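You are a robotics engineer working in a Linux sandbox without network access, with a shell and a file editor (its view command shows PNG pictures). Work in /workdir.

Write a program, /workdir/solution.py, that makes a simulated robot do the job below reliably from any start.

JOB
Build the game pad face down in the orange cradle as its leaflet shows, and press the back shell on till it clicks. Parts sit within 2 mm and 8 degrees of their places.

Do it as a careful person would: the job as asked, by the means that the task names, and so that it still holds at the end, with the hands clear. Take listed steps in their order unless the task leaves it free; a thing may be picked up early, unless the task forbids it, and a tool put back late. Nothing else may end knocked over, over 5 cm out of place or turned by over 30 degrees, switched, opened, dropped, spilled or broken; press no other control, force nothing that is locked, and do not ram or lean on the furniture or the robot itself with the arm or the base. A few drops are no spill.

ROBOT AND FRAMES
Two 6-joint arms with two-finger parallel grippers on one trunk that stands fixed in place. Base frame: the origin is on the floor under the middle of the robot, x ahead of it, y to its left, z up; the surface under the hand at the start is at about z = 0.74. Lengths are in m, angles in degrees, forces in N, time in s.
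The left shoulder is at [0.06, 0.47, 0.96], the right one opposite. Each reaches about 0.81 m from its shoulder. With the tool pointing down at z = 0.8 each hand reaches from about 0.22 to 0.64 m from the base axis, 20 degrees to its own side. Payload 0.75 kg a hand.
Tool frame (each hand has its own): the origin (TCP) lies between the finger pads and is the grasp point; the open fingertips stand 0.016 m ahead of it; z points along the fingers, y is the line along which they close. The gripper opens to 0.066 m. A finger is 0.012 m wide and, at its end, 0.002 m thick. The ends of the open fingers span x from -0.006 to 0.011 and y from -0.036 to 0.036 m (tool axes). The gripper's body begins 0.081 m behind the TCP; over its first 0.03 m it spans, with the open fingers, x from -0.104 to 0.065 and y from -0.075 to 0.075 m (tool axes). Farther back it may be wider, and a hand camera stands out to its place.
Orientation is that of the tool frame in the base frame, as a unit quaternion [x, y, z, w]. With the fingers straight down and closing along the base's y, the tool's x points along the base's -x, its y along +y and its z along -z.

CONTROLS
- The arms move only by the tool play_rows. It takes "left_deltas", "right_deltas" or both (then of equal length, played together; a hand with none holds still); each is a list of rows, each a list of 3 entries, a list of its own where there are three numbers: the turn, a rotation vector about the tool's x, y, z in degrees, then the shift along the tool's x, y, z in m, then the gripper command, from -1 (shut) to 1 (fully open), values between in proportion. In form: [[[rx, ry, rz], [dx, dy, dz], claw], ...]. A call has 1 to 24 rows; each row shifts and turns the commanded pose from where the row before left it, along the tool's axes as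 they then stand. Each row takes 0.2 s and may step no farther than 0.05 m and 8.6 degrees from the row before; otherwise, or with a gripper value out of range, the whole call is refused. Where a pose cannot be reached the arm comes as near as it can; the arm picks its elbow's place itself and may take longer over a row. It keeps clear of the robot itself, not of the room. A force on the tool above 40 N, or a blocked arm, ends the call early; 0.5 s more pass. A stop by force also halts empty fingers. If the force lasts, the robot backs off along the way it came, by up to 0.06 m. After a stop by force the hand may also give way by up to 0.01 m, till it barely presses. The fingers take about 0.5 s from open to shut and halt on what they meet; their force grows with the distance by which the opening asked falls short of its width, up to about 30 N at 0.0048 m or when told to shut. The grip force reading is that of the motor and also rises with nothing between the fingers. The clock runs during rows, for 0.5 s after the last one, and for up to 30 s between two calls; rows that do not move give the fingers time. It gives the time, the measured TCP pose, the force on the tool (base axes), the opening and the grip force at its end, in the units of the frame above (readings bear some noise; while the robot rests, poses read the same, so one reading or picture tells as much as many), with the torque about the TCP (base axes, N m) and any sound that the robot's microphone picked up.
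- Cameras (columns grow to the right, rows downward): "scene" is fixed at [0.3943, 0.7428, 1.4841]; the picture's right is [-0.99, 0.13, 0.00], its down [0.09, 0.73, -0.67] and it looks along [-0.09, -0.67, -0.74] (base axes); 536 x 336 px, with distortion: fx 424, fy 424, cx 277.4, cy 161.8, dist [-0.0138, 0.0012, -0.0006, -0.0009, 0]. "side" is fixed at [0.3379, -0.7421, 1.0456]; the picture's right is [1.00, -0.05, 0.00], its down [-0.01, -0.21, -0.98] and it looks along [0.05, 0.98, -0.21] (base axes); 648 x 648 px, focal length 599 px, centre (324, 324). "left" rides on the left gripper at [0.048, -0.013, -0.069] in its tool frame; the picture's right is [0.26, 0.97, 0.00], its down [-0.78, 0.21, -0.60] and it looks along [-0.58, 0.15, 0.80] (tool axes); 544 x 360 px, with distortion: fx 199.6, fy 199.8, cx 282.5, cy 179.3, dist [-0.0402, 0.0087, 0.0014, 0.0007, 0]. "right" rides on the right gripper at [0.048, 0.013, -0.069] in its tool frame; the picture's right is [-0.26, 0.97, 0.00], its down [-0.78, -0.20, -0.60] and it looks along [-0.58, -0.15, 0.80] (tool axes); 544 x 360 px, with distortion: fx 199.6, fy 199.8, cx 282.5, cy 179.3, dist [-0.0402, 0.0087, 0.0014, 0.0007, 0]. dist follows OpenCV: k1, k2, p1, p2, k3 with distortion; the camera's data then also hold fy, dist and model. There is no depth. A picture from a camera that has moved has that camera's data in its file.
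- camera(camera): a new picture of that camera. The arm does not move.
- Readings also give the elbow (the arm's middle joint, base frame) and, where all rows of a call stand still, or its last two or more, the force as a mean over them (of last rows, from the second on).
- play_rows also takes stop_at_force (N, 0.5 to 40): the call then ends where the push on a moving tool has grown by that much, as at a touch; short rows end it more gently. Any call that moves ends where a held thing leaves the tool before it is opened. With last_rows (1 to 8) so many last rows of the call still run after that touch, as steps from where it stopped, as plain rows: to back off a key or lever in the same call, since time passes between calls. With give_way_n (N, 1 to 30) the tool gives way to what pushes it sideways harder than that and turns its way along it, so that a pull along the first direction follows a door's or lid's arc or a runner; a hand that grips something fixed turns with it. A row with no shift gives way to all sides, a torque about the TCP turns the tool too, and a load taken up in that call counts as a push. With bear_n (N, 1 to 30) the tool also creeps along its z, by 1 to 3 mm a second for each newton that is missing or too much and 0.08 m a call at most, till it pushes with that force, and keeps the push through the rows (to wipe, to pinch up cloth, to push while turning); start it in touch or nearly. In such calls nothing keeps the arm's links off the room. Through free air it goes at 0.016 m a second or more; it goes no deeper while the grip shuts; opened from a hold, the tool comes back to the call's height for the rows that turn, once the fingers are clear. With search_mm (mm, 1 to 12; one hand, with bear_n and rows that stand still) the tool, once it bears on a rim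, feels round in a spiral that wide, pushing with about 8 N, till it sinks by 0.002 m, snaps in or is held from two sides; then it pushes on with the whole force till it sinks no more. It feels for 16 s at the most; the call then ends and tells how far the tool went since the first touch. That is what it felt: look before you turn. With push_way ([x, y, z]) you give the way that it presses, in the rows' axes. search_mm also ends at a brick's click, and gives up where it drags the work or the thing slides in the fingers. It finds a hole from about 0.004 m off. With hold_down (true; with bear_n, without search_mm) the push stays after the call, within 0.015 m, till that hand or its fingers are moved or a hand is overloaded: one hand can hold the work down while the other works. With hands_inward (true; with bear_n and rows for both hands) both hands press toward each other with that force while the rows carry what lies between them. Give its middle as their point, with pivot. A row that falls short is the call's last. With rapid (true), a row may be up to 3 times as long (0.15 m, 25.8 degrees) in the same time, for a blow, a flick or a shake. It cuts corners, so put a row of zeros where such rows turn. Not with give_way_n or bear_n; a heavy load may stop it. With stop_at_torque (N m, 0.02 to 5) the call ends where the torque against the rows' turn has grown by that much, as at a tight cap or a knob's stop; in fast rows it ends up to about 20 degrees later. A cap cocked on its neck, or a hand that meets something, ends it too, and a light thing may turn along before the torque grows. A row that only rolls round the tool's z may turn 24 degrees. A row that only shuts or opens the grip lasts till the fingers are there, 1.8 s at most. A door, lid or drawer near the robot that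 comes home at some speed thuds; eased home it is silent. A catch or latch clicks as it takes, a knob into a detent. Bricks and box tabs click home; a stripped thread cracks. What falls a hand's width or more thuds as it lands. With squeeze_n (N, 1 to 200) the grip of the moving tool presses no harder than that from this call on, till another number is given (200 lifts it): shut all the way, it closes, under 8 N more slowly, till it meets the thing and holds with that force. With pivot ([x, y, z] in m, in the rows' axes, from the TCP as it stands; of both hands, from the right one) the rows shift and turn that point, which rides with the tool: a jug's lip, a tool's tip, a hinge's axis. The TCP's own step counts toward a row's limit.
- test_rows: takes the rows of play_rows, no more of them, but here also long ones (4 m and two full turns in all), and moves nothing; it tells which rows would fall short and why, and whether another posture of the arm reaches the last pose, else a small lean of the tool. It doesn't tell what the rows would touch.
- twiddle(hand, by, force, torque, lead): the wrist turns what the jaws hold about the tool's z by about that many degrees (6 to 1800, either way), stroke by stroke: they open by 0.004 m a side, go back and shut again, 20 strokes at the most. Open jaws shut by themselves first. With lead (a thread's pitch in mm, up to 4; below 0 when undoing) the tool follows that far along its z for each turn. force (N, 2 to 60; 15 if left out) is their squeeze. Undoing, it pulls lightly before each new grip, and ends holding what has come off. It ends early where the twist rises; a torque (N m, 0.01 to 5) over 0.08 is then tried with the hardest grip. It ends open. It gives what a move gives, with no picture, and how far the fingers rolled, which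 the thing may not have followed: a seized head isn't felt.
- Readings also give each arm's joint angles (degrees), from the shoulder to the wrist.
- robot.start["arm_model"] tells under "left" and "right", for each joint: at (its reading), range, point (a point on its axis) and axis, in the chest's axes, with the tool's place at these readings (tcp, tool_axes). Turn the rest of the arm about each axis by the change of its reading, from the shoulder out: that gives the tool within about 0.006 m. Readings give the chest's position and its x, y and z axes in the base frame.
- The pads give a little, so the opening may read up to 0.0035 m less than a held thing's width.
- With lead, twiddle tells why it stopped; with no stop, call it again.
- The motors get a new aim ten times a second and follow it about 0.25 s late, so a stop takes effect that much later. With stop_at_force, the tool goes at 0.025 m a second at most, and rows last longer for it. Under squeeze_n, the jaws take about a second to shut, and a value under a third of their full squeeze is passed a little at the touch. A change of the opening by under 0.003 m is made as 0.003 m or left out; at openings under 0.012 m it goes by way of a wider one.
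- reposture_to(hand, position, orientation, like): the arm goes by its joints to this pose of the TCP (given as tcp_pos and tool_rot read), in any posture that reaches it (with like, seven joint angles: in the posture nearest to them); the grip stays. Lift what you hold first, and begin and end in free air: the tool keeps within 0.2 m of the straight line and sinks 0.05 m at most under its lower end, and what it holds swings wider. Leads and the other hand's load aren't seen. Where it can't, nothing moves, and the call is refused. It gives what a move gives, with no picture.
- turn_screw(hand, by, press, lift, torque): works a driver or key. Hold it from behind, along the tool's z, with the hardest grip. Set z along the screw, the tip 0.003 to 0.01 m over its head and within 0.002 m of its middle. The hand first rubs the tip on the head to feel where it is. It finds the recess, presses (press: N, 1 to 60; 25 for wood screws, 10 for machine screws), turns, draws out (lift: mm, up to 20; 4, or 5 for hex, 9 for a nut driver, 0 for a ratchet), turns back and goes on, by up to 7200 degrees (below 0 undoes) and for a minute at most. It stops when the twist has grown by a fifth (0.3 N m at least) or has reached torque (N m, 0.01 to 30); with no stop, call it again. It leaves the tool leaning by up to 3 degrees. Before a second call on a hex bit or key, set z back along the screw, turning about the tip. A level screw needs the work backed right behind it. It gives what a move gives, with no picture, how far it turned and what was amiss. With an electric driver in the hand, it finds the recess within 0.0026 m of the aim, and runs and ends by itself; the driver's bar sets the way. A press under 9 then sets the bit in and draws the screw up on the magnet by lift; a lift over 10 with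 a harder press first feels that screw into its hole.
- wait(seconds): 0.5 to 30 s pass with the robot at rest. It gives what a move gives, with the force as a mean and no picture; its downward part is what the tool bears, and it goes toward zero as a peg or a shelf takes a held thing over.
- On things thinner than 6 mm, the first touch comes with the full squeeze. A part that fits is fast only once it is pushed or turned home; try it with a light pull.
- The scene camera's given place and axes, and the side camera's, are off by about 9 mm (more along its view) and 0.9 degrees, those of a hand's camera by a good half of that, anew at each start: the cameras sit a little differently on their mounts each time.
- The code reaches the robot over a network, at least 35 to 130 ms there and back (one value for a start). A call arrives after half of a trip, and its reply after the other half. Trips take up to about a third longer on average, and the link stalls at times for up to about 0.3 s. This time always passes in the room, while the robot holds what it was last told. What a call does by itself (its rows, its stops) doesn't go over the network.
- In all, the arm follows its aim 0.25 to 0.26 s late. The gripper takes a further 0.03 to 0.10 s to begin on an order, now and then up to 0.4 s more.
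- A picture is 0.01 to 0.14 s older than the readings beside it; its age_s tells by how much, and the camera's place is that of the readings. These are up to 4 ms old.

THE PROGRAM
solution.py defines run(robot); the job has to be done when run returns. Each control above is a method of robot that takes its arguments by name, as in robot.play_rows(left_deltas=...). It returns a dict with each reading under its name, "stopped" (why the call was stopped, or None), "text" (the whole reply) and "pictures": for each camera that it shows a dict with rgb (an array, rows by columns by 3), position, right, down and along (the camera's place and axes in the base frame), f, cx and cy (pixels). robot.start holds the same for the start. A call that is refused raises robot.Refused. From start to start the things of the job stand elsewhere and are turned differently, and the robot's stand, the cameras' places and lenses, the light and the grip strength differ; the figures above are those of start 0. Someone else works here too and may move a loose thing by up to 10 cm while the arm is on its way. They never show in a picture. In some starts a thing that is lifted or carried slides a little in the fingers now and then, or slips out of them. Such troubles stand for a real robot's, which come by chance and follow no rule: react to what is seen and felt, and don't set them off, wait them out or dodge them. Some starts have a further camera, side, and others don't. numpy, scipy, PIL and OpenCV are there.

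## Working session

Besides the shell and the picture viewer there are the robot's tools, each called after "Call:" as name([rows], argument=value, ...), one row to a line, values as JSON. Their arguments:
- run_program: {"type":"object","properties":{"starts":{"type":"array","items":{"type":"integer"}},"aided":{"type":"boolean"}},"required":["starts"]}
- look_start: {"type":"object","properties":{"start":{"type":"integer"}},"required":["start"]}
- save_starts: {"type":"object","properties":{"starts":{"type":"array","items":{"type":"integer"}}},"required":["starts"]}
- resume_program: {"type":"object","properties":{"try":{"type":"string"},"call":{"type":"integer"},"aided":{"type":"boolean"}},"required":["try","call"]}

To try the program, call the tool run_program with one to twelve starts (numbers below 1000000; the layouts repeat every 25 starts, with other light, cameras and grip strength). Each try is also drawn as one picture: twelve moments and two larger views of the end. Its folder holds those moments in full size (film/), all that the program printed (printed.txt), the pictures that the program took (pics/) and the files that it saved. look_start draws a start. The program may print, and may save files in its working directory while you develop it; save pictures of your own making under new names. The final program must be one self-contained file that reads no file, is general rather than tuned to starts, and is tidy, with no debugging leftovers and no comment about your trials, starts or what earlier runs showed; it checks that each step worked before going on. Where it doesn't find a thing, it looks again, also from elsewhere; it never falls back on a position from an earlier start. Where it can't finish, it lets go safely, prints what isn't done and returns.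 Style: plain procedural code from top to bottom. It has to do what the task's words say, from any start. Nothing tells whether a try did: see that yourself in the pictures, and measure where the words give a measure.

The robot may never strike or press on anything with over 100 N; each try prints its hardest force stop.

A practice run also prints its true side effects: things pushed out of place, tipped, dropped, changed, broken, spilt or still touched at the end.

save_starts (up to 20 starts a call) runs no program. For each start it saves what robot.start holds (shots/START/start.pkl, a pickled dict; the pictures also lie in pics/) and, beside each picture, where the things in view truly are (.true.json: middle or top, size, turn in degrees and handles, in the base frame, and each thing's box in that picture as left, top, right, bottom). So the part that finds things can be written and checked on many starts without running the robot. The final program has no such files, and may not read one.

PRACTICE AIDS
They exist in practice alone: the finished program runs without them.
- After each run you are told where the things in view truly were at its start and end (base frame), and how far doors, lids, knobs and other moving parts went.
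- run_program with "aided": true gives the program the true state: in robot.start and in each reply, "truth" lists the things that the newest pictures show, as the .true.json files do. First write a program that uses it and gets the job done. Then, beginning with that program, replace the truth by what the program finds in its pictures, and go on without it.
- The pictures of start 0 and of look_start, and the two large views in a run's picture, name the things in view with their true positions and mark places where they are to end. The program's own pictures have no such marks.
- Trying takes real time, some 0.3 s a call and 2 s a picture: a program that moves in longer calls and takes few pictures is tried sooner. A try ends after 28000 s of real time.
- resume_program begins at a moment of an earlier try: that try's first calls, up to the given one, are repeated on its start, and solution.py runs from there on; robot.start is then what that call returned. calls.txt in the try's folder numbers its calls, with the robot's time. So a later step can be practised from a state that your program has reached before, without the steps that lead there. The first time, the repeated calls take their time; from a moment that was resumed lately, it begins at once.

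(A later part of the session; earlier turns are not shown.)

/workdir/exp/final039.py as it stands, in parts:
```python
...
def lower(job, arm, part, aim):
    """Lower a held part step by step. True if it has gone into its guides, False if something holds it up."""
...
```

View /tmp/m523a.png

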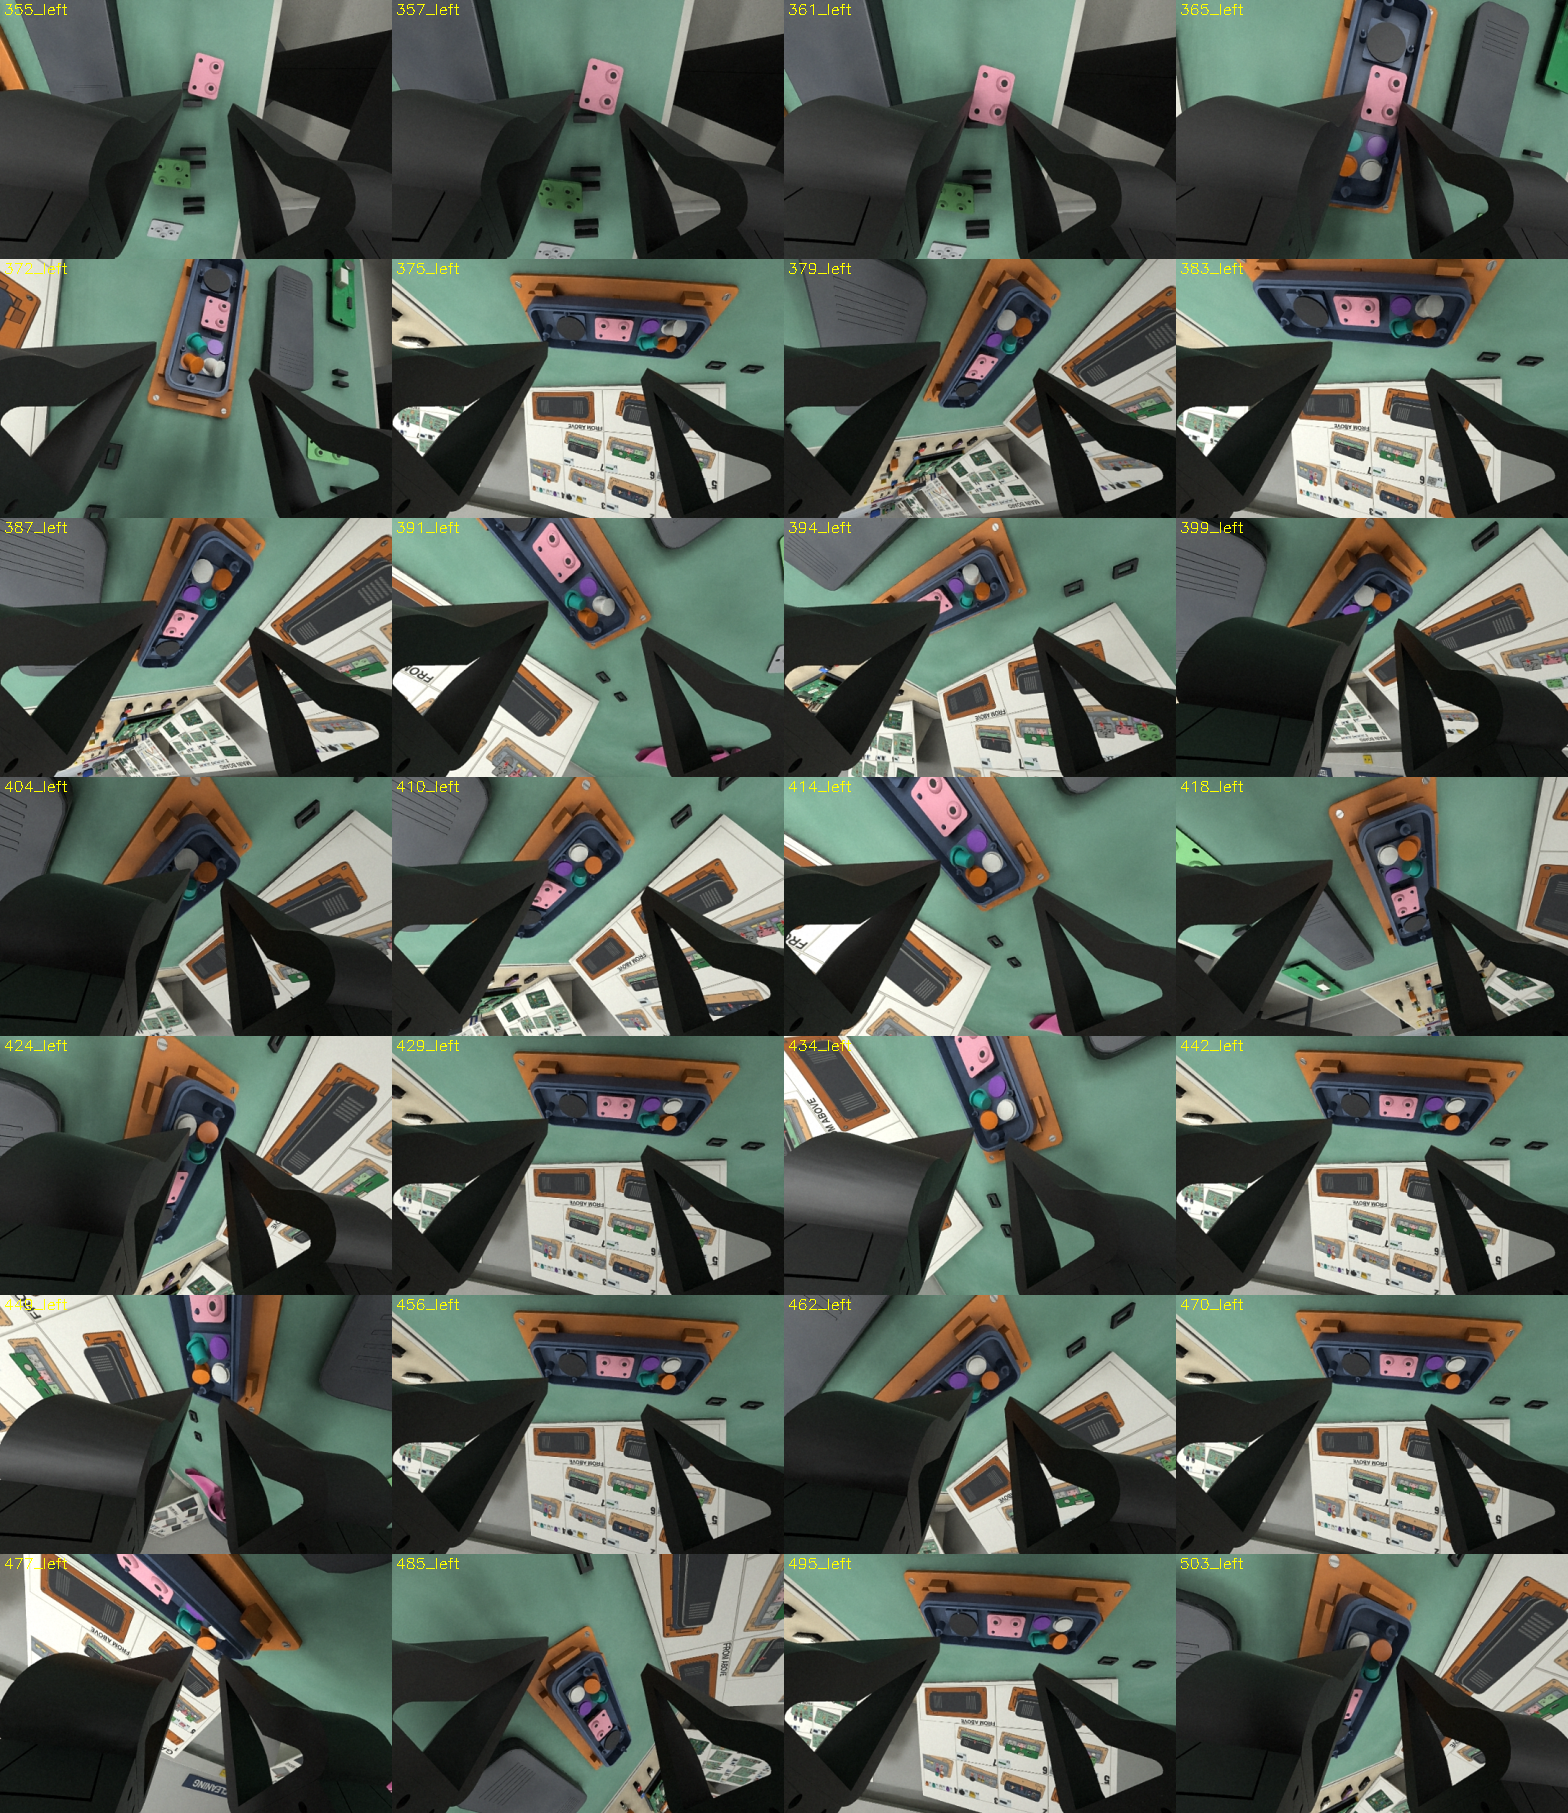

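View /tmp/m523b.png

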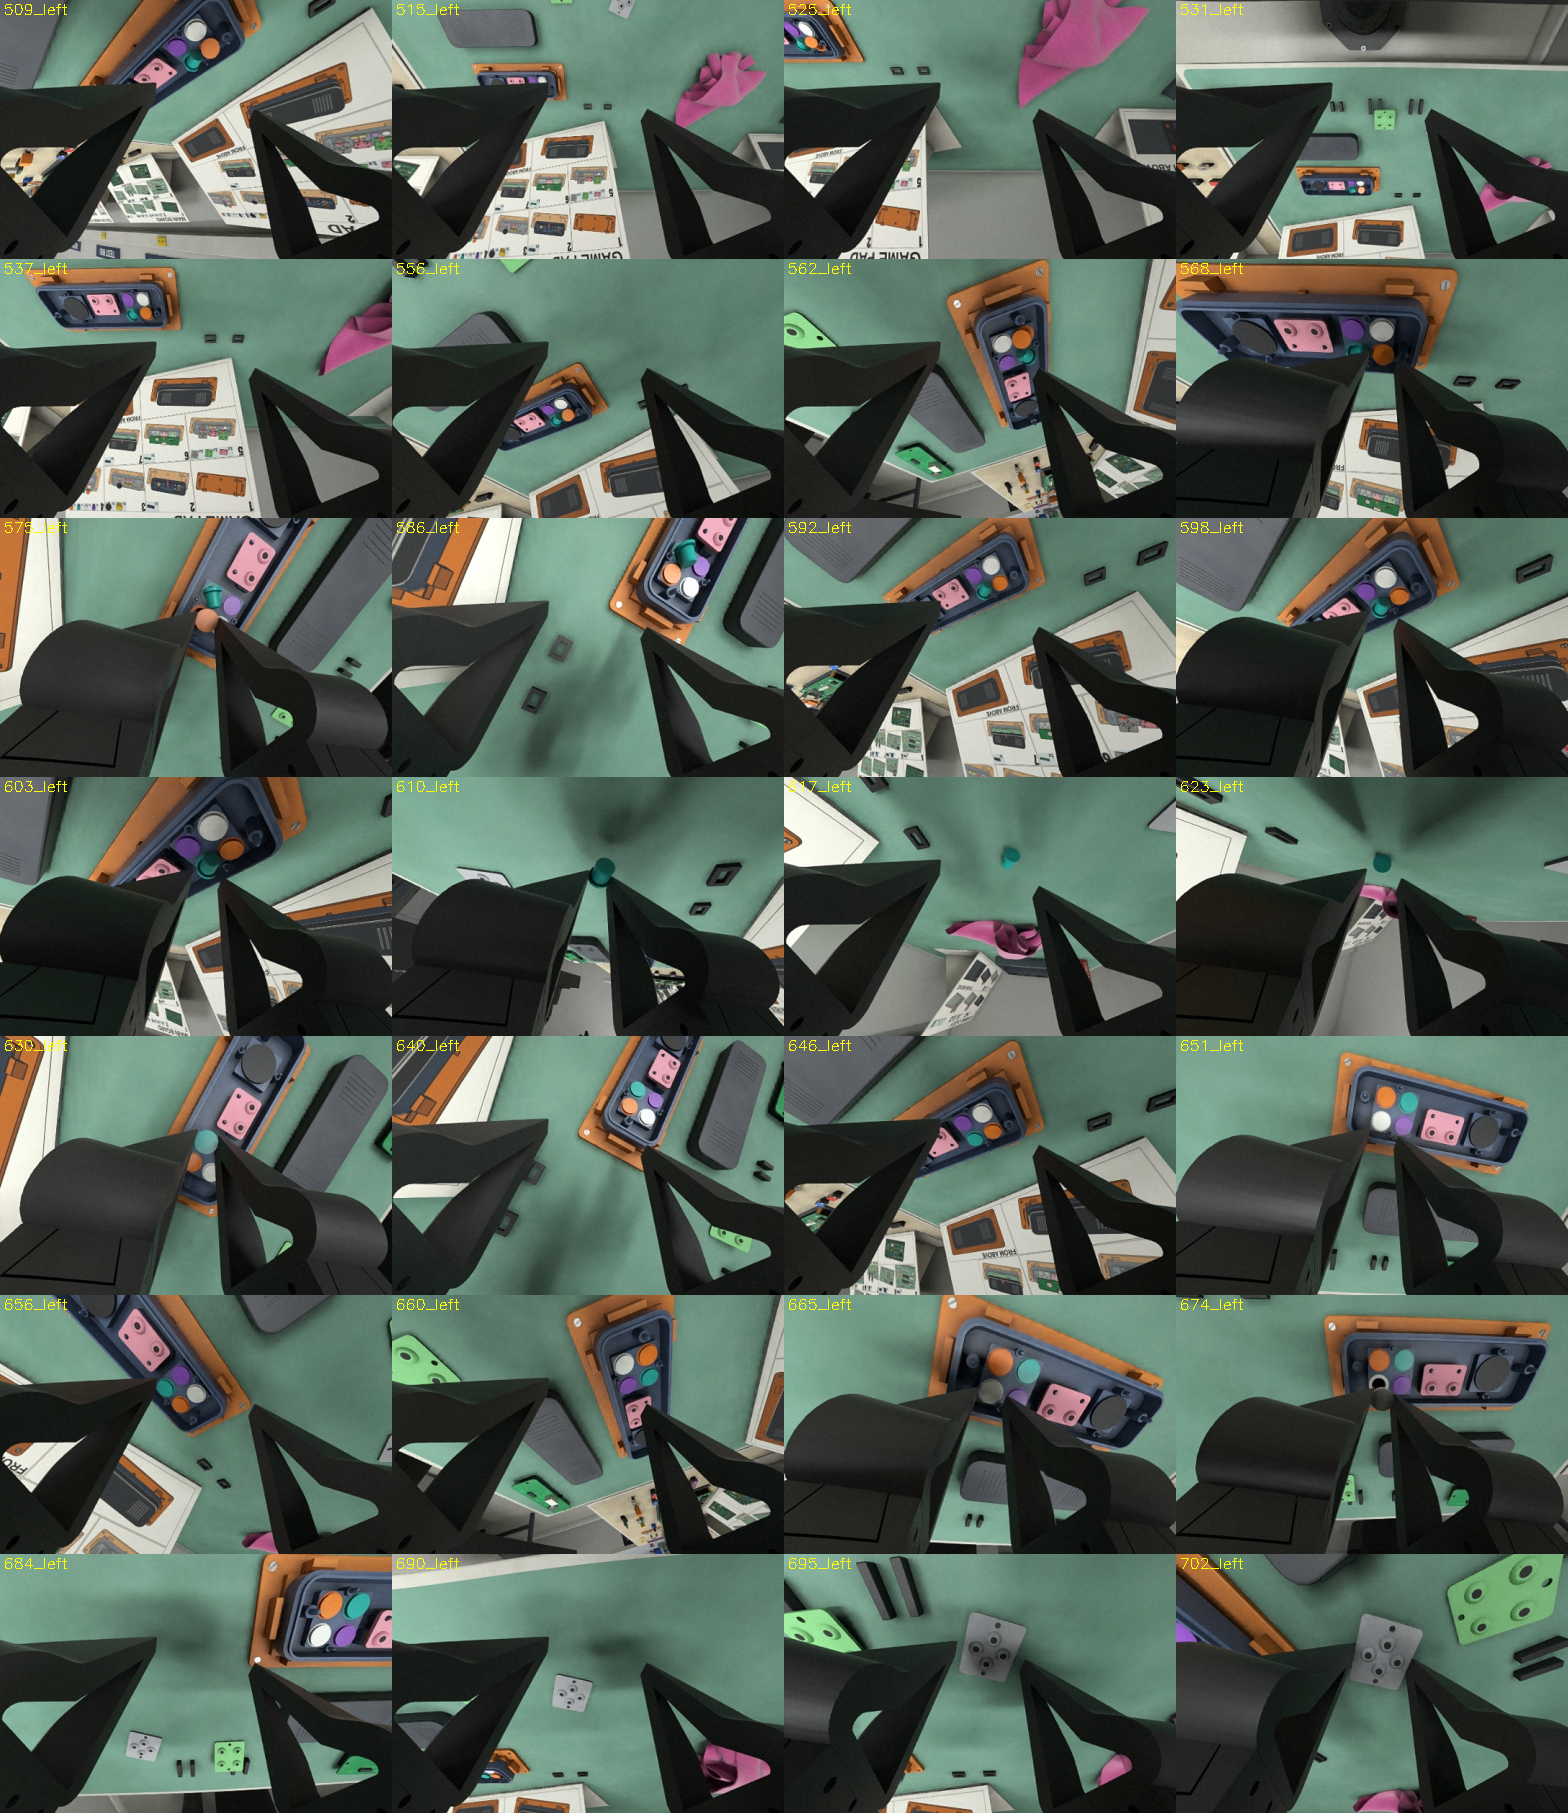

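View /tmp/m519.png

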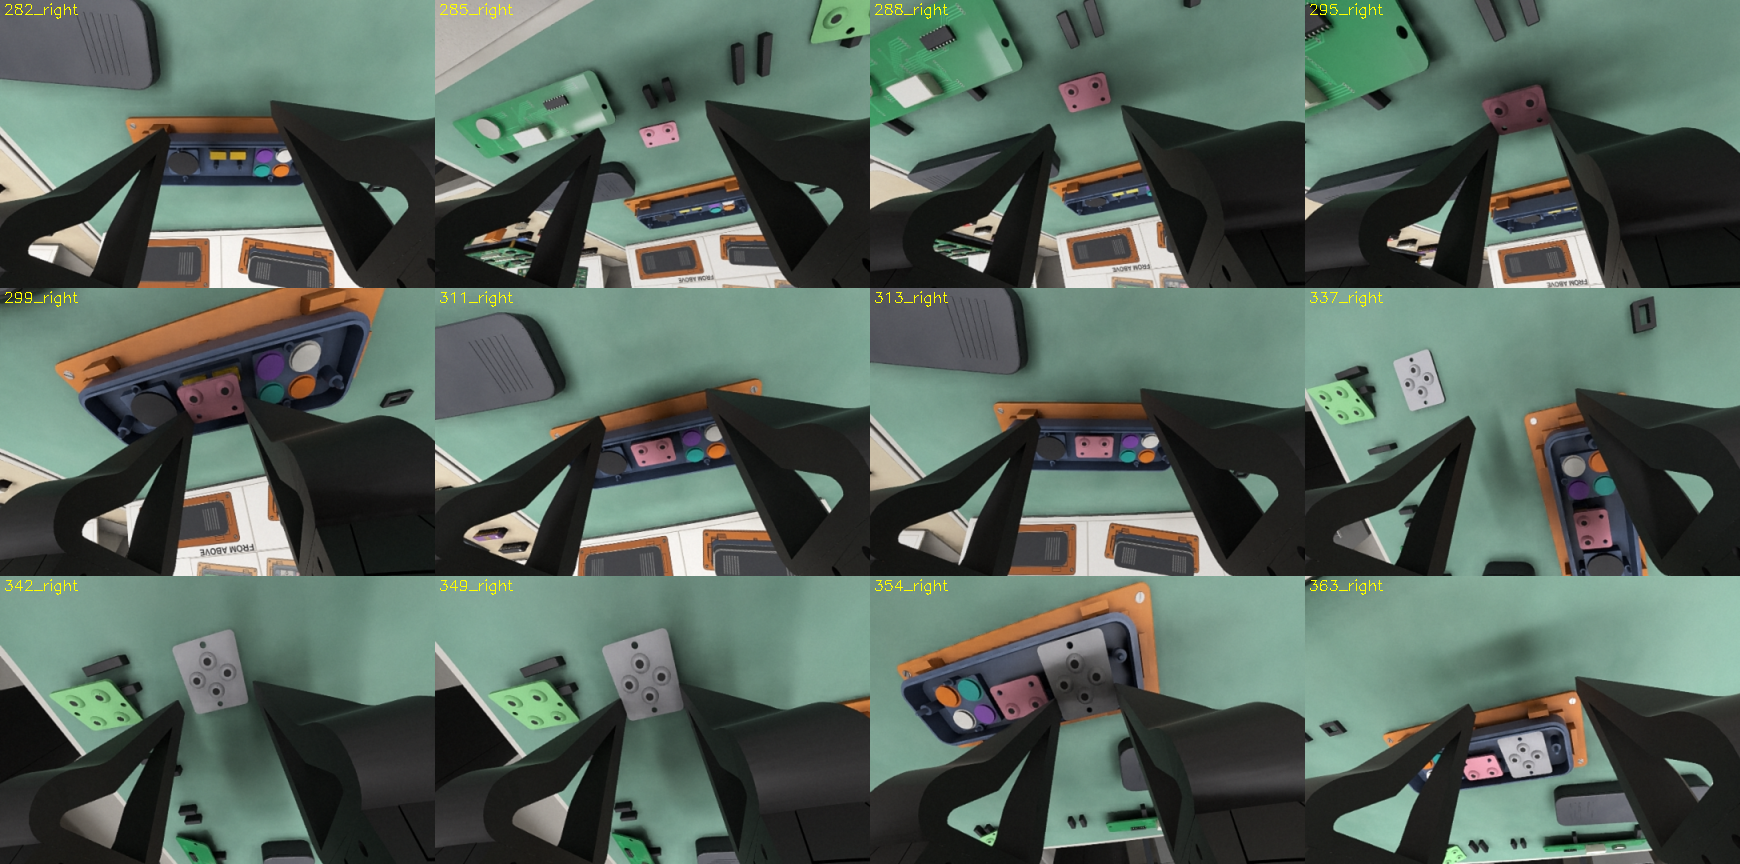

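```bash
cd /workdir && P=runs/040_start523/pics; python tools/mont.py /tmp/m523c.png 3 2.4 crop=170,0,400,260 $P/363_left.png $P/365_left.png $P/372_left.png; awk '$2>455 && $2<530' runs/040_start523/calls.txt | tr '\n' ';'; echo; for n in 363 365 372; do cat $P/${n}_left.json | cut -c1-170; echo; done; cat src/i_job.py | sed -n 140,385p
```

```text
321 456.5 s play_rows;322 456.6 s camera;323 457.9 s play_rows;324 458.0 s camera;325 459.2 s play_rows;326 460.2 s play_rows;327 461.5 s play_rows;328 463.1 s play_rows;329 464.2 s play_rows;330 466.1 s play_rows;331 466.2 s camera;332 471.0 s play_rows;333 471.1 s camera;334 473.6 s play_rows;335 473.7 s camera;336 477.0 s play_rows;337 477.1 s camera;338 479.0 s play_rows;339 479.1 s camera;340 482.4 s play_rows;341 482.6 s camera;342 484.5 s play_rows;343 484.6 s camera;344 487.9 s play_rows;345 488.0 s camera;346 491.0 s play_rows;347 491.1 s camera;348 494.9 s play_rows;349 495.0 s camera;350 498.7 s play_rows;351 498.8 s camera;352 502.4 s play_rows;353 502.6 s camera;354 510.5 s play_rows;355 513.8 s play_rows;356 513.9 s camera;357 518.6 s play_rows;358 520.4 s play_rows;359 520.5 s camera;360 524.9 s play_rows;361 525.0 s camera;362 526.8 s play_rows;363 527.8 s play_rows;364 529.4 s play_rows;
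{"position": [0.5236, 0.004, 0.8936], "right": [-0.9645, -0.2086, 0.1614], "down": [-0.2056, 0.978, 0.0346], "along": [-0.165, 0.0002, -0.9863], "f": 199.6, "cx": 282.5, 

{"position": [0.5243, 0.0038, 0.88], "right": [-0.9652, -0.2094, 0.157], "down": [-0.207, 0.9779, 0.0314], "along": [-0.1601, -0.0022, -0.9871], "f": 199.6, "cx": 282.5, 

{"position": [0.5315, 0.0922, 0.8946], "right": [-0.9654, -0.1782, 0.1909], "down": [-0.2176, 0.9528, -0.2114], "along": [-0.1442, -0.2456, -0.9586], "f": 199.6, "cx": 28

    note("closed", arm.opening * 1e3, "of", plan.width * 1e3, "force", job.reply[arm.hand + "_gripper_force"], job.reply[arm.hand + "_contact_force"])  #dev
    arm.empty_at = min(0.004, plan.width / 5)
    if not max(plan.width - 0.0045, arm.empty_at) < arm.opening < plan.width + 0.002:
        set_jaws(job, arm, plan.opening)
        return False
    planned = inverse(plan.grasp)
    slip = to_twist(shift(*-FINGERTIP) @ relative(job, arm, part)[0] @ plan.grasp @ shift(*FINGERTIP))
    held = shift(*FINGERTIP) @ from_twist(slip * (1, 1, 0, 1, 0, 1)) @ shift(*-FINGERTIP) @ planned
    suppose(job, part, held, grip_doubt(held, (2, 2, 1.5), (0.7, 0.2, 0.6)), arm)
    return True


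def grip_doubt(held, degrees, millimetres):
    """Covariance of a held part's pose, from how it may turn and slide between the fingertips."""
    change = adjoint(inverse(held) @ shift(*FINGERTIP - (0, 0, 0.002)))
    return change @ variance(degrees, millimetres) @ change.T


def pick_up(job, plan, part):
    """Take hold of a part and lift it a little. False, with the hand drawn back, if that fails."""
    arm, goal = plan.arm, where(part) @ plan.grasp
    top = max(apply(where(part), part.mesh.start)[:, 2].max(), TABLE_Z + STUMP_HEIGHT)
    nudge(job, arm, goal @ shift(0, 0, (top + 0.005 - tip_height(goal)) / goal[2, 2]))
    if track(job, look_at(job, arm, part), part, 0.45):
        goal, place, part.touched = where(part) @ plan.grasp, footprint(job, part), True
        sunk = TABLE_Z + 0.003 - tip_height(goal, arm.opening)
        gauge = make_gauge(shift(*FINGERTIP), (0.8, 1.5, 1.5), (1.0, 0.8, 1.0) if part.kind == "key" else 1.3)
        if settle(job, arm, shift(0, 0, max(sunk, 0)) @ goal, gauge, 5):
            if sunk > 0:
                nudge(job, arm, goal, touching=True)
                note("tips over table", (tip_height(where(arm)) - TABLE_Z) * 1e3, "part", height_over(part, shift(0, 0, TABLE_Z)), tilt_of(where(part)))  #dev
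            if close_on(job, plan, part):
                job.free |= place
                part.missed.clear()
                nudge(job, arm, shift(0, 0, 0.012) @ where(arm))
                watch_load(job, arm, part)
                return True
    note("FAILED PICK")  #dev
    job.failed += [goal, goal @ shift(*2 * FINGERTIP[:2], 0) @ rot("z", 180)]
    nudge(job, arm, goal @ shift(0, 0, -0.03))
    part.sure = False
    return False


# ---------------------------------------------------------------- putting down

def watch_load(job, arm, part):
    """Look at the assembly and at how the held part sits in the fingers, where it may have slid."""
    view = look(job, arm)
    for mark in [other for other in job.parts if other.done and other.kind == "pad"] + [base_of(job, part)]:
        track(job, view, mark)
    loosen(job, part, grip_doubt(part.pose, (0.5, 1, 0.5), (0.15, 0.05, 0.15)))
    if not track(job, view, part):
        note("SLIPPED?", truth_of(part))  #dev
        slide = grip_doubt(part.pose, (2, 6, 2), (2, 0.2, 2))
        loosen(job, part, slide)
        if not track(job, view, part, 0.75, 0.42):
            loosen(job, part, -slide)


def tool_for(part, pose, height=0.0):
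    """The tool pose that holds a part so many millimetres over a pose."""
    return shift(0, 0, height * MM) @ pose @ inverse(part.pose)


def easiest_turn(job, arm, part, pose, limit):
    """Of the turns of a held part that look alike at this pose, the one of least strain; None if over the limit."""
    maps, points = obstacles(job, part), hand_points(min(arm.opening + LEAVING_GAPE, WIDEST))
    costs = []
    for turn in alike_turns(part):
        tool = tool_for(part, pose @ turn)
        cost = strain(arm, tool, points, maps)
        if cost < limit:
            costs.append((cost + bad_luck(job, tool) + 0.002 * norm(joints_for(arm.hand, tool) - arm.q), turn))
    return min(costs, key=lambda entry: entry[0], default=(0, None))[1]


def load_gauge(part, play, height):
    """Gauge for a held part: within play (mm) sideways at its ends, within height (mm), and about level."""
    half = part.size / 2 / MM
    tilts = np.minimum(np.degrees(1.2 / half[1::-1]), 2.5)
    return make_gauge(part.pose, np.r_[tilts, min(np.degrees(1.4 * play / half[0]), 4)], (play, play, height))


def lower(job, arm, part, aim):
    """Lower a held part step by step. True if it has gone into its guides, False if something holds it up."""
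    height = min(height_over(part, aim), part.gate + 0.5)
    while True:
        nudge(job, arm, tool_for(part, aim, max(height - 3, part.lowest)), touching=True)
        before, height = height, height_over(part, aim)
        note("   lower", to_twist(inverse(aim) @ where(part)) * _U, job.reply[arm.hand + "_contact_force"])  #dev
        if height < part.let_go + 0.5 or height > before - 1:
            return height < part.inside


def feel_gate(job, part, seat):
    """The held part has come to rest on its guides: that tells its height better than the pictures do."""
    pose, matrix = relative(job, base_of(job, part), part)
    matrix, miss = pose[2:3, :3] @ matrix[3:], seat[2, 3] + (part.gate - 0.2) * MM - pose[2, 3]
    if miss ** 2 < 9 * (matrix @ job.doubt @ matrix.T).item() + MM ** 2:
        information = np.eye(1) / (0.5 * MM) ** 2
        correct(job, matrix, information, information[0] * miss, 0)


def feed_in(job, arm, part, seat):
    """Line a held part up, lower it, and feel for its guides where it rests on them. True once it is in them."""
    base = base_of(job, part)
    settle(job, arm, tool_for(part, where(base) @ seat, part.gate + 3), load_gauge(part, 1.5 * part.play, 2), 3)
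    note("at gate", to_twist(inverse(where(base) @ seat) @ where(part)) * _U, truth_of(part))  #dev
    if lower(job, arm, part, where(base) @ seat):
        return True
    if part.kind == "key" or height_over(part, where(base) @ seat) > part.gate + 0.5:
        feel_gate(job, part, seat)
    aim, outward = where(base) @ seat, rot("z", arm.q[0])[:3, 0] * MM
    level = height_over(part, aim)
    for offset in (-0.7, -1.8, -0.5, 0.7, 1.9):
        rub(job, arm, tool_for(part, shift(*offset * outward) @ aim, level))
        note("   rub", to_twist(inverse(aim) @ where(part)) * _U, job.reply[arm.hand + "_contact_force"])  #dev
        if height_over(part, aim) < level - 0.8:
            if lower(job, arm, part, aim):
                return True
            level = height_over(part, aim)
    return False


def height_over(part, pose):
    return float(where(part)[2, 3] - pose[2, 3]) / MM


def let_go(job, arm, part, parent):
    """Open the fingers a little and draw the hand back. What stays caught on them is set back and freed."""
    attach(job, part, parent)
    low, opening = where(arm), arm.opening + LEAVING_GAPE + 0.5 * MM if arm.opening < 0.05 else WIDEST
    for _ in range(3):
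        set_jaws(job, arm, opening)
        if job.reply[arm.hand + "_gripper_force"] > 3.5:
            note("STILL SQUEEZING")  #dev
            set_jaws(job, arm, opening + 0.003)
        nudge(job, arm, shift(0, 0, 0.015) @ where(arm) @ shift(0, 0, -0.015))
        set_jaws(job, arm, WIDEST)
        if arm.opening > 0.05:
            return
        note("WEDGED", arm.opening)  #dev
        opening = arm.opening - 0.004
        nudge(job, arm, shift(0, 0, 0.003) @ low, touching=True)


def put_down(job, plan, part):
    """Set a held part down: at the planned spot, or at a free one near by, or else where it came from."""
    arm, spot = plan.arm, plan.start
    spots = sorted(free_spots(job, part, [yaw_of(where(part))]), key=lambda free: apart(free, where(part)))
    for choice in ([] if plan.spot is None else [plan.spot]) + spots[:200:10]:
        turn = easiest_turn(job, arm, part, choice, 25 if choice is plan.spot else 8)
        if turn is not None:
            spot = choice @ turn
            break
    travel(job, arm, tool_for(part, spot, 12))
    watch_load(job, arm, part)
    nudge(job, arm, tool_for(part, spot, -1), touching=True)
    note("put down at", height_over(part, spot), truth_of(part))  #dev
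    let_go(job, arm, part, None)
    part.sure = False


def put_in(job, plan, part):
    """Bring a held part into its seat and let go of it there. False, still holding it, if it won't go in."""
    arm, base = plan.arm, base_of(job, part)

    def seating_turn():
        return easiest_turn(job, arm, part, shift(0, 0, part.let_go * MM) @ where(base) @ part.seat, plan.strain + 8)

    turn = seating_turn()
    if turn is None:
        return False
    seat = part.seat @ turn
    if part.size[0] > 0.1:
        aside = where(base)[:3, 1] * -0.045 * np.sign(where(base)[0, 1])
        travel(job, arm, shift(*aside) @ tool_for(part, where(base) @ seat, part.gate + 30))
        watch_load(job, arm, part)
        nudge(job, arm, tool_for(part, where(base) @ seat, part.gate + 20))
    else:
        travel(job, arm, tool_for(part, where(base) @ seat, part.gate + 22))
        watch_load(job, arm, part)
    for twist in (0, 1, -1, 0):
        twisted = seat @ rot("z", twist * np.degrees(2.4 * part.play * MM / max(part.size[0], 0.03)))
        nudge(job, arm, tool_for(part, where(base) @ twisted, part.gate + 7))
        watch_load(job, arm, part)
        if angle_between(part.pose, inverse(plan.grasp)) > 6 and seating_turn() is None:
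            break
        entered = feed_in(job, arm, part, twisted)
        if base is job.shell:
            loosen(job, base, variance((0, 0, 0.3), (0.5, 0.5, 0)))
        if entered:
            let_go(job, arm, part, base)
            return True
        nudge(job, arm, shift(0, 0, 0.005) @ where(arm), touching=True)
        loosen(job, part, grip_doubt(part.pose, (0.5, 3, 0.5), (0.3, 0.05, 0.3)))
    job.failed.append(where(base) @ seat @ plan.grasp)
    return False


def seen_in_place(job, view, part):
    """Follow a part at its seat. A key needs more proof: its empty hole, or itself askew in it, looks much alike."""
    if part.kind == "key":
        top = colour_at(view, part, circle(5), part.size[2] / MM)
        return top.sum() > 0.33 * sum(PAINT[part.paint]) and track(job, view, part, 0.82)
    return track(job, view, part) and (part.kind != "pad" or shows_contacts(view, part, world_in(view) @ where(part)))


def check_seat(job, arm, part):
    """Look from the side at a part that was let go at its seat. It is done if it is seen lying in it."""
    base, seat, hand, part.done = base_of(job, part), part.seat, where(arm), False
    for turn in (0, -60 * np.sign(arm.q[5])):
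        top = apply(where(base) @ seat, part.size * UP)
        travel(job, arm, side_view(job, arm, top, hand @ rot("z", turn), 0.2 if part.kind == "lid" else 0.14))
        view = look(job, arm)
        for height in (0, part.gate / 2, part.gate):
            suppose(job, part, shift(0, 0, height * MM) @ seat, variance((2, 2, 2), (0.5, 0.5, 1.5)), base)
            if height == 0:
                base.sure = track(job, view, job.cradle if part.kind == "lid" else base)
            part.sure = seen_in_place(job, view, part)
            if part.sure:
                miss = to_twist(inverse(seat) @ part.pose)
                part.done = norm(miss[3:]) < 0.0016 and norm(miss[:2] * part.size[1::-1]) < 0.003
                note("RESULT", part.name, part.done, miss * _U, truth_of(part))  #dev
                break
        if part.done:
            return True
    if not part.sure:
        note("RESULT", part.name, "unseen", truth_of(part))  #dev
        lose(job, part)
    return False


def touch_top(job, arm, part, x=0.0):
    """Set the shut fingers down on a part that lies in the assembly."""
    maps, points, top = obstacles(job, part), hand_points(0), apply(where(part), (x, 0, part.size[2]))
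    poses = [make_pose((rot("z", arm.q[0]) @ rot("y", -lean) @ rot("z", turn) @ DOWN)[:3, :3], top) @ shift(*-FINGERTIP)
             for lean in range(0, 40, 5) for turn in (0, 90, -90)]
    pose = min(poses, key=lambda pose: strain(arm, pose, points, maps) + (tilt_of(DOWN @ pose) / 25) ** 2)
    arm.claw = -1.0
    travel(job, arm, shift(0, 0, 0.025) @ pose)
    track(job, look(job, arm), part if part.kind == "lid" else job.shell)
    pose = shift(*apply(where(part), (x, 0, part.size[2])) - top) @ pose
    nudge(job, arm, shift(0, 0, pose[2, 3] + FINGERTIP @ pose[2, :3] - tip_height(pose)) @ pose, touching=True)
```

View /tmp/m523c.png

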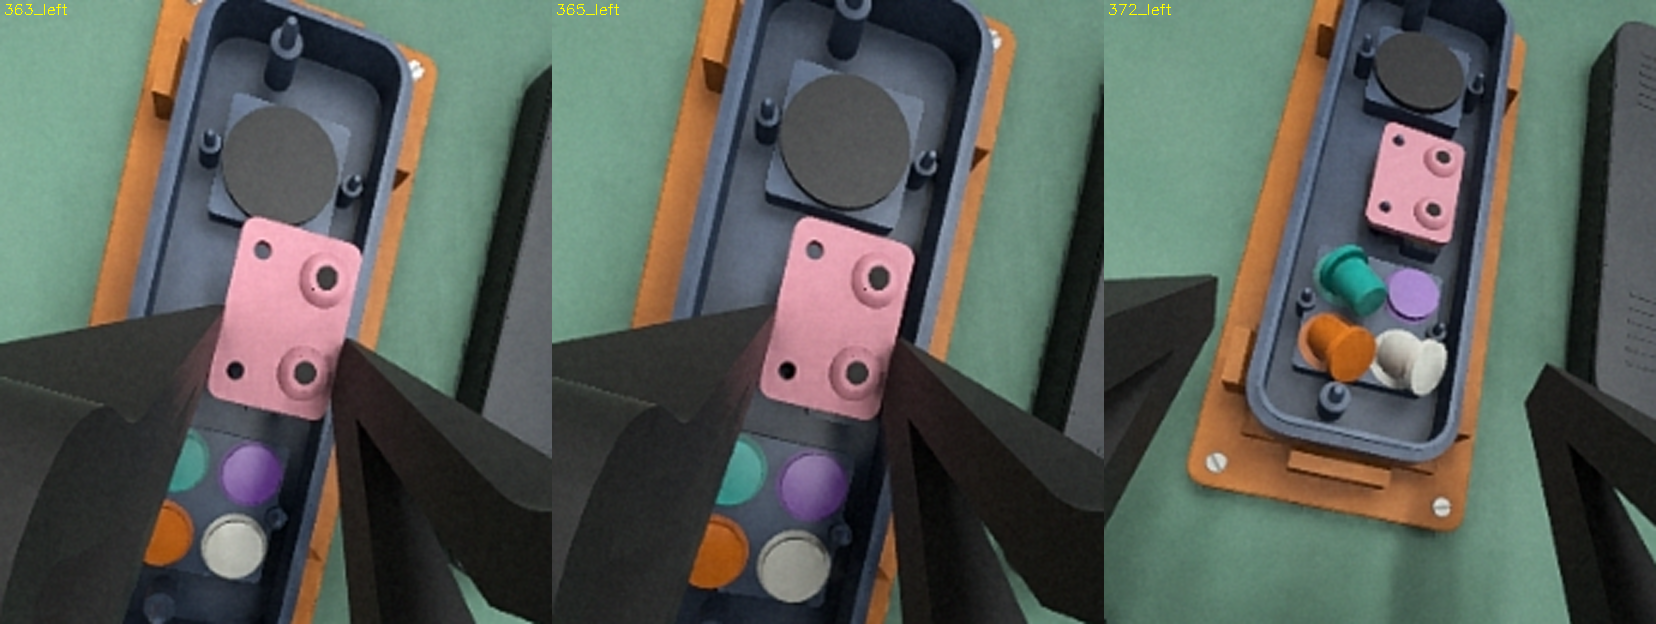

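```bash
cd /workdir && cat > exp/probe.py <<'EOF'
def run(robot):
    s = robot.start
    print({k: s[k] for k in s if k.startswith("left_") and k[5:] in ("tcp_pos", "contact_force", "gripper_width", "gripper_force")}, s.get("stopped"))
    print([l for l in s["text"].splitlines() if "sound" in l.lower() or "heard" in l.lower()])
    for cam in ("left", "side"):
        r = robot.camera(camera=cam)
    for t in r["truth"]:
        if isinstance(t, dict) and any(w in str(t.get("name")) for w in ("front shell", "pad button", "menu contact")):
            print({k: v for k, v in t.items() if k not in ("box", "size")})
EOF
cp exp/probe.py solution.py; sed -n 1,140p src/h_plan.py; grep -n "LEAVING_GAPE" src/*.py
```

```text
# ---------------------------------------------------------------- choosing a hand and a grasp

LEANS = (0, 10, -10, 19, -19, 27, -27, 34, -34, 40, -40, 46, -46)
TOPPLED_LEANS = LEANS + tuple(range(54, 307, 14))
WIDEST, TAKING_GAPE, LEAVING_GAPE = 0.066, 0.008, 0.0035
RELAY_COST = 3


def tip_height(pose, opening=0.0):
    """Height of the lowest corner of the fingertips."""
    return float(apply(pose, at_height(box(2 * FINGERTIP[0], opening, FINGERTIP[0]), FINGERTIP[2]))[:, 2].min())


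def foot_of(part):
    return float(apply(where(part), part.mesh.start)[:, 2].min())


def is_toppled(part):
    return tilt_of(where(part)) > (30 if part.kind == "key" else 55)


def make_grasp(pose, width, cost, seating_cost=np.inf, gape=TAKING_GAPE):
    """The tool's pose in a part's frame, the width gripped, the costs, and how much wider the fingers open."""
    return SimpleNamespace(pose=pose, width=width, cost=cost, seating_cost=seating_cost, gape=gape)


def biting(depth):
    """The tool pose whose fingertips have come from above and passed the origin by this much."""
    return DOWN @ shift(*depth * UP - FINGERTIP)


def usual_grasps(part):
    grasps = []
    for (x, y, z, turn, width), lean in product(part.grips, TOPPLED_LEANS if is_toppled(part) else LEANS):
        off_centre = (x / 35) ** 2 + ((y - part.grips[0][1]) / 12) ** 2 * (turn % 180 == 90)
        pose = shift(x * MM, y * MM, z * MM) @ rot("z", turn) @ rot("y", lean) @ biting(part.bite * MM)
        hidden_stem = (part.name == "direction key") * min(max(lean + 10, 0) / 7, 3)
        grasps.append(make_grasp(shift(0, 0, max(0, part.floor * MM - tip_height(pose))) @ pose, width * MM, off_centre,
                                 hidden_stem + (wrap(lean) / (29 if part.kind == "key" else 34)) ** 4))
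    return grasps


def toppled_grasps(key):
    """A toppled key may also be taken by its stem, by one arm of a cross-shaped stem, or by its two ends."""
    grasps, stem = [], np.ptp(key.mesh.start[key.mesh.start[:, 2] == 0], axis=0)
    for lean in range(90, 271, 15):
        holds = [(0, 0, stem[1]), (0, 90, stem[0])][key.turns > 2:]
        holds += [(0.011 * np.sign(181 - lean), 0, 0.0083)] * (key.name == "direction key")
        grasps += [make_grasp(shift(x, 0, 0.004) @ rot("z", turn) @ rot("y", lean) @ biting(0.0035), width, 2)
                   for x, turn, width in holds]
    middle = shift(*key.size * UP / 2)
    return grasps + [make_grasp(middle @ way @ biting(0.0035), key.size[2], 2) for way in edgewise(key)]


def edgewise(key):
    return [rot("x", side) @ rot("y", lean) for side in (90, -90) for lean in range(0, 360 // key.turns, 15)]


def grasps_of(part):
    """Ways to hold a part. In a tight place a key is held less deep, off its middle, or by the rim of its flange."""
    grasps = usual_grasps(part)
    if part.kind != "key":
        return grasps
    if is_toppled(part):
        grasps += toppled_grasps(part)
    if part.upset:
        grasps += [make_grasp(grasp.pose @ shift(aside * MM, 0, -2 * MM), grasp.width, grasp.cost + 3 + abs(aside) / 2,
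                              np.inf if aside else grasp.seating_cost, 0.004)
                   for grasp in grasps for aside in (0, 3, -3)]
    for way in edgewise(part) * is_toppled(part):
        rim = way @ biting(0.0025 - np.max(part.mesh.start @ way[:3, 2]))
        grasps.append(make_grasp(shift(0, 0, part.size[2] - MM) @ rim, 2 * MM, 7, gape=0.005))
    return grasps


def obstacles(job, part):
    """Height maps: of what is known, of that with a slope round it, and of a heap on all but the bare mat."""
    stumps = cv2.morphologyEx(np.uint8(job.stumps), cv2.MORPH_OPEN, np.ones((3, 3), np.uint8))
    known = np.maximum(height_map(job, part), np.float32(TABLE_Z + STUMP_HEIGHT * stumps))
    unknown = ~job.bare & (widened(height_map(job), 5) < TABLE_Z + MM)
    depth = cv2.distanceTransform(np.uint8(unknown), cv2.DIST_L2, 3)
    sloped = np.max([widened(known, reach) - 1.2 * MM * (reach - 1) for reach in range(1, 6)], axis=0)
    heap = widened(TABLE_Z + np.minimum(2 * MM * depth, 0.2), 4)
    return widened(known - 2 * MM * (known < TABLE_Z + MM), 1), sloped, heap


def strain(arm, pose, points, maps):
    """How near a tool pose comes to the arm's limits and to obstacles; infinite if it can't be taken."""
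    q = joints_for(arm.hand, pose)
    room = np.minimum(np.minimum(q, q - arm.errors[:6]) - JOINT_LOW, JOINT_HIGH - q + arm.errors[:6])
    if room.min() < 0:
        return np.inf
    points = apply(pose, points)
    hard, near, heap = (-clearance(heights, points) - 2 * MM for heights in maps)
    stand = np.hypot(*np.maximum(points[:, ::2] - (STAND_FRONT, STAND_TOP), 0).T).min()
    if hard > 0.01 or stand < 0.004:
        return np.inf
    joints = np.maximum(0, 1 - room / (10, 10, 35, 50, 25, 15)) ** 2 @ (1, 1, 5, 1, 2, 1)
    things = (hard > 0) * (12 + 3 * hard / MM) + np.clip(near / 0.003 + 0.7, 0, 2.5) + np.clip(heap / 0.01, 0, 3)
    return float(joints + things + max(0, 5 - stand / 0.003) + (tilt_of(DOWN @ pose) / 40) ** 2)


def bad_luck(job, pose):
    """A cost for a tool pose that is like those at which a look or a grasp has failed."""
    return sum(3 * np.exp(-(angle_between(pose, failed) / 30) ** 2 - (norm((pose - failed)[:3, 3]) / 0.015) ** 2)
               for failed in job.failed)


def alike_turns(part):
    return [rot("z", turn) for turn in np.arange(part.turns) * 360 / part.turns]


def strains_at(job, part, pose, grasps, gape, maps):
    """Strain of each arm, with each grasp, at each of the part's equivalent turns."""
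    turned, strains = pose @ np.array(alike_turns(part)), np.full((2, len(grasps), part.turns), np.inf)
    for choice, grasp in enumerate(grasps):
        points, tools = hand_points(min(grasp.width + min(gape, grasp.gape), WIDEST)), turned @ grasp.pose
        for turn in np.flatnonzero(tools[:, 2, 2] < -0.3):
            strains[:, choice, turn] = [strain(arm, tools[turn], points, maps) for arm in job.arms]
            strains[:, choice, turn] += bad_luck(job, tools[turn])
    return strains


def base_of(job, part):
    return job.cradle if part is job.shell else job.shell


def footprint(job, part):
    """The cells of the map that come free when a part is lifted. Under pads and the board there may be rests."""
    own = (height_map(job) > TABLE_Z + MM) & (height_map(job, part) < TABLE_Z + MM)
    return grow(own, 2 * FREE_MARGIN + 2) & (part.kind in ("shell", "lid", "key")) & (part.parent is None)


def free_spots(job, part, yaws, margin=0.013):
    """Poses on the bare mat with room for a part and the fingers round it."""
    others = height_map(job, part) > TABLE_Z + MM
    free = (job.free | footprint(job, part)) & ~grow(others, FREE_MARGIN)
    room = (cv2.distanceTransform(np.uint8(free), cv2.DIST_L2, 3) + FREE_MARGIN) * MM
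    spine = np.outer(np.linspace(-0.5, 0.5, 9), (abs(part.size[0] - part.size[1]), 0, 0))
src/h_plan.py:6:WIDEST, TAKING_GAPE, LEAVING_GAPE = 0.066, 0.008, 0.0035
src/h_plan.py:197:    seating = strains_at(job, part, seat, grasps, LEAVING_GAPE, maps).min(axis=2)
src/i_job.py:207:    maps, points = obstacles(job, part), hand_points(min(arm.opening + LEAVING_GAPE, WIDEST))
src/i_job.py:272:    low, opening = where(arm), arm.opening + LEAVING_GAPE + 0.5 * MM if arm.opening < 0.05 else WIDEST
```

Call:
resume_program(try="040_start523", call=328, aided=true)

```text
start 523: the program ran to its end; ended at 464 s after 2 calls; force stops 0; side effects: none; picture: runs/041_start523/film.png
truly, at the start (base frame, m): front shell middle [0.464, 0.294, 0.752], turned -13.0 degrees; direction key middle [0.302, 0.226, 0.747], turned 103.0 degrees; pad button middle [0.49, -0.217, 0.747], turned -141.0 degrees; pad button middle [0.577, -0.032, 0.747], turned 84.0 degrees; pad button middle [0.516, -0.122, 0.747], turned -94.0 degrees; pad button middle [0.587, 0.107, 0.747], turned 174.0 degrees; menu key middle [0.548, 0.11, 0.747], turned -7.0 degrees; menu key middle [0.348, 0.041, 0.747], turned -114.0 degrees; direction contact pad middle [0.366, 0.201, 0.742], turned -110.0 degrees; button contact pad middle [0.349, 0.093, 0.747], turned -89.0 degrees; menu contact pad middle [0.311, -0.011, 0.748], turned -104.0 degrees; pad circuit board middle [0.314, -0.155, 0.753], turned -93.0 degrees; back shell middle [0.41, -0.045, 0.748], turned -90.0 degrees; pink cloth middle [0.516, 0.433, 0.759], its own corners [[0.488, 0.394, 0.741], [0.443, 0.465, 0.76], [0.446, 0.407, 0.757], [0.647, 0.369, 0.757]], 23% lying open; clock oscillator middle [0.465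, -0.325, 0.751], turned -90.0 degrees; program chip middle [0.52, -0.325, 0.749], turned -90.0 degrees
truly, at the end (base frame, m): front shell middle [0.513, -0.015, 0.763], turned -90.0 degrees; direction key middle [0.513, -0.059, 0.755], turned 90.0 degrees; pad button middle [0.521, 0.042, 0.764], turned 40.0 degrees; pad button middle [0.519, 0.024, 0.765], turned 44.0 degrees; pad button middle [0.501, 0.041, 0.763], turned -111.0 degrees; pad button middle [0.502, 0.02, 0.755], turned -163.0 degrees; direction contact pad middle [0.366, 0.201, 0.742], turned -110.0 degrees; button contact pad middle [0.349, 0.093, 0.747], turned -89.0 degrees; menu contact pad middle [0.508, -0.015, 0.765], turned -90.0 degrees; pad circuit board middle [0.314, -0.155, 0.753], turned -93.0 degrees; back shell middle [0.41, -0.045, 0.748], turned -90.0 degrees; leaflet middle [0.762, 0.003, 0.873], turned -74.0 degrees; memory module middle [0.41, -0.485, 0.757], turned -90.0 degrees; relay middle [0.465, -0.39, 0.758], turned -90.0 degrees; memory module middle [0.465, -0.485, 0.757], turned -90.0 degrees; clock oscillator middle [0.465, -0.325, 0.751], turned -90.0 degrees
{'left_tcp_pos': [0.511, 0.012, 0.8114], 'left_contact_force': [7.7, -5.4, -1.5], 'left_gripper_width': 0.0281, 'left_gripper_force': 0.1} None
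[]
{'name': 'front shell', 'centre': [0.513, -0.015, 0.763], 'yaw': -90.0, 'tilt': 0, 'foot_top_z': [0.751, 0.774]}
{'name': 'pad button', 'centre': [0.521, 0.042, 0.764], 'yaw': 40.0, 'tilt': 55, 'foot_top_z': [0.751, 0.776]}
{'name': 'pad button', 'centre': [0.519, 0.024, 0.765], 'yaw': 44.0, 'tilt': 108, 'foot_top_z': [0.755, 0.775]}
{'name': 'pad button', 'centre': [0.501, 0.041, 0.763], 'yaw': -111.0, 'tilt': 52, 'foot_top_z': [0.752, 0.775]}
{'name': 'pad button', 'centre': [0.502, 0.02, 0.755], 'yaw': -163.0, 'tilt': 0, 'foot_top_z': [0.747, 0.762]}
{'name': 'menu contact pad', 'centre': [0.508, -0.015, 0.765], 'yaw': -90.0, 'tilt': 1, 'foot_top_z': [0.762, 0.767]}
```

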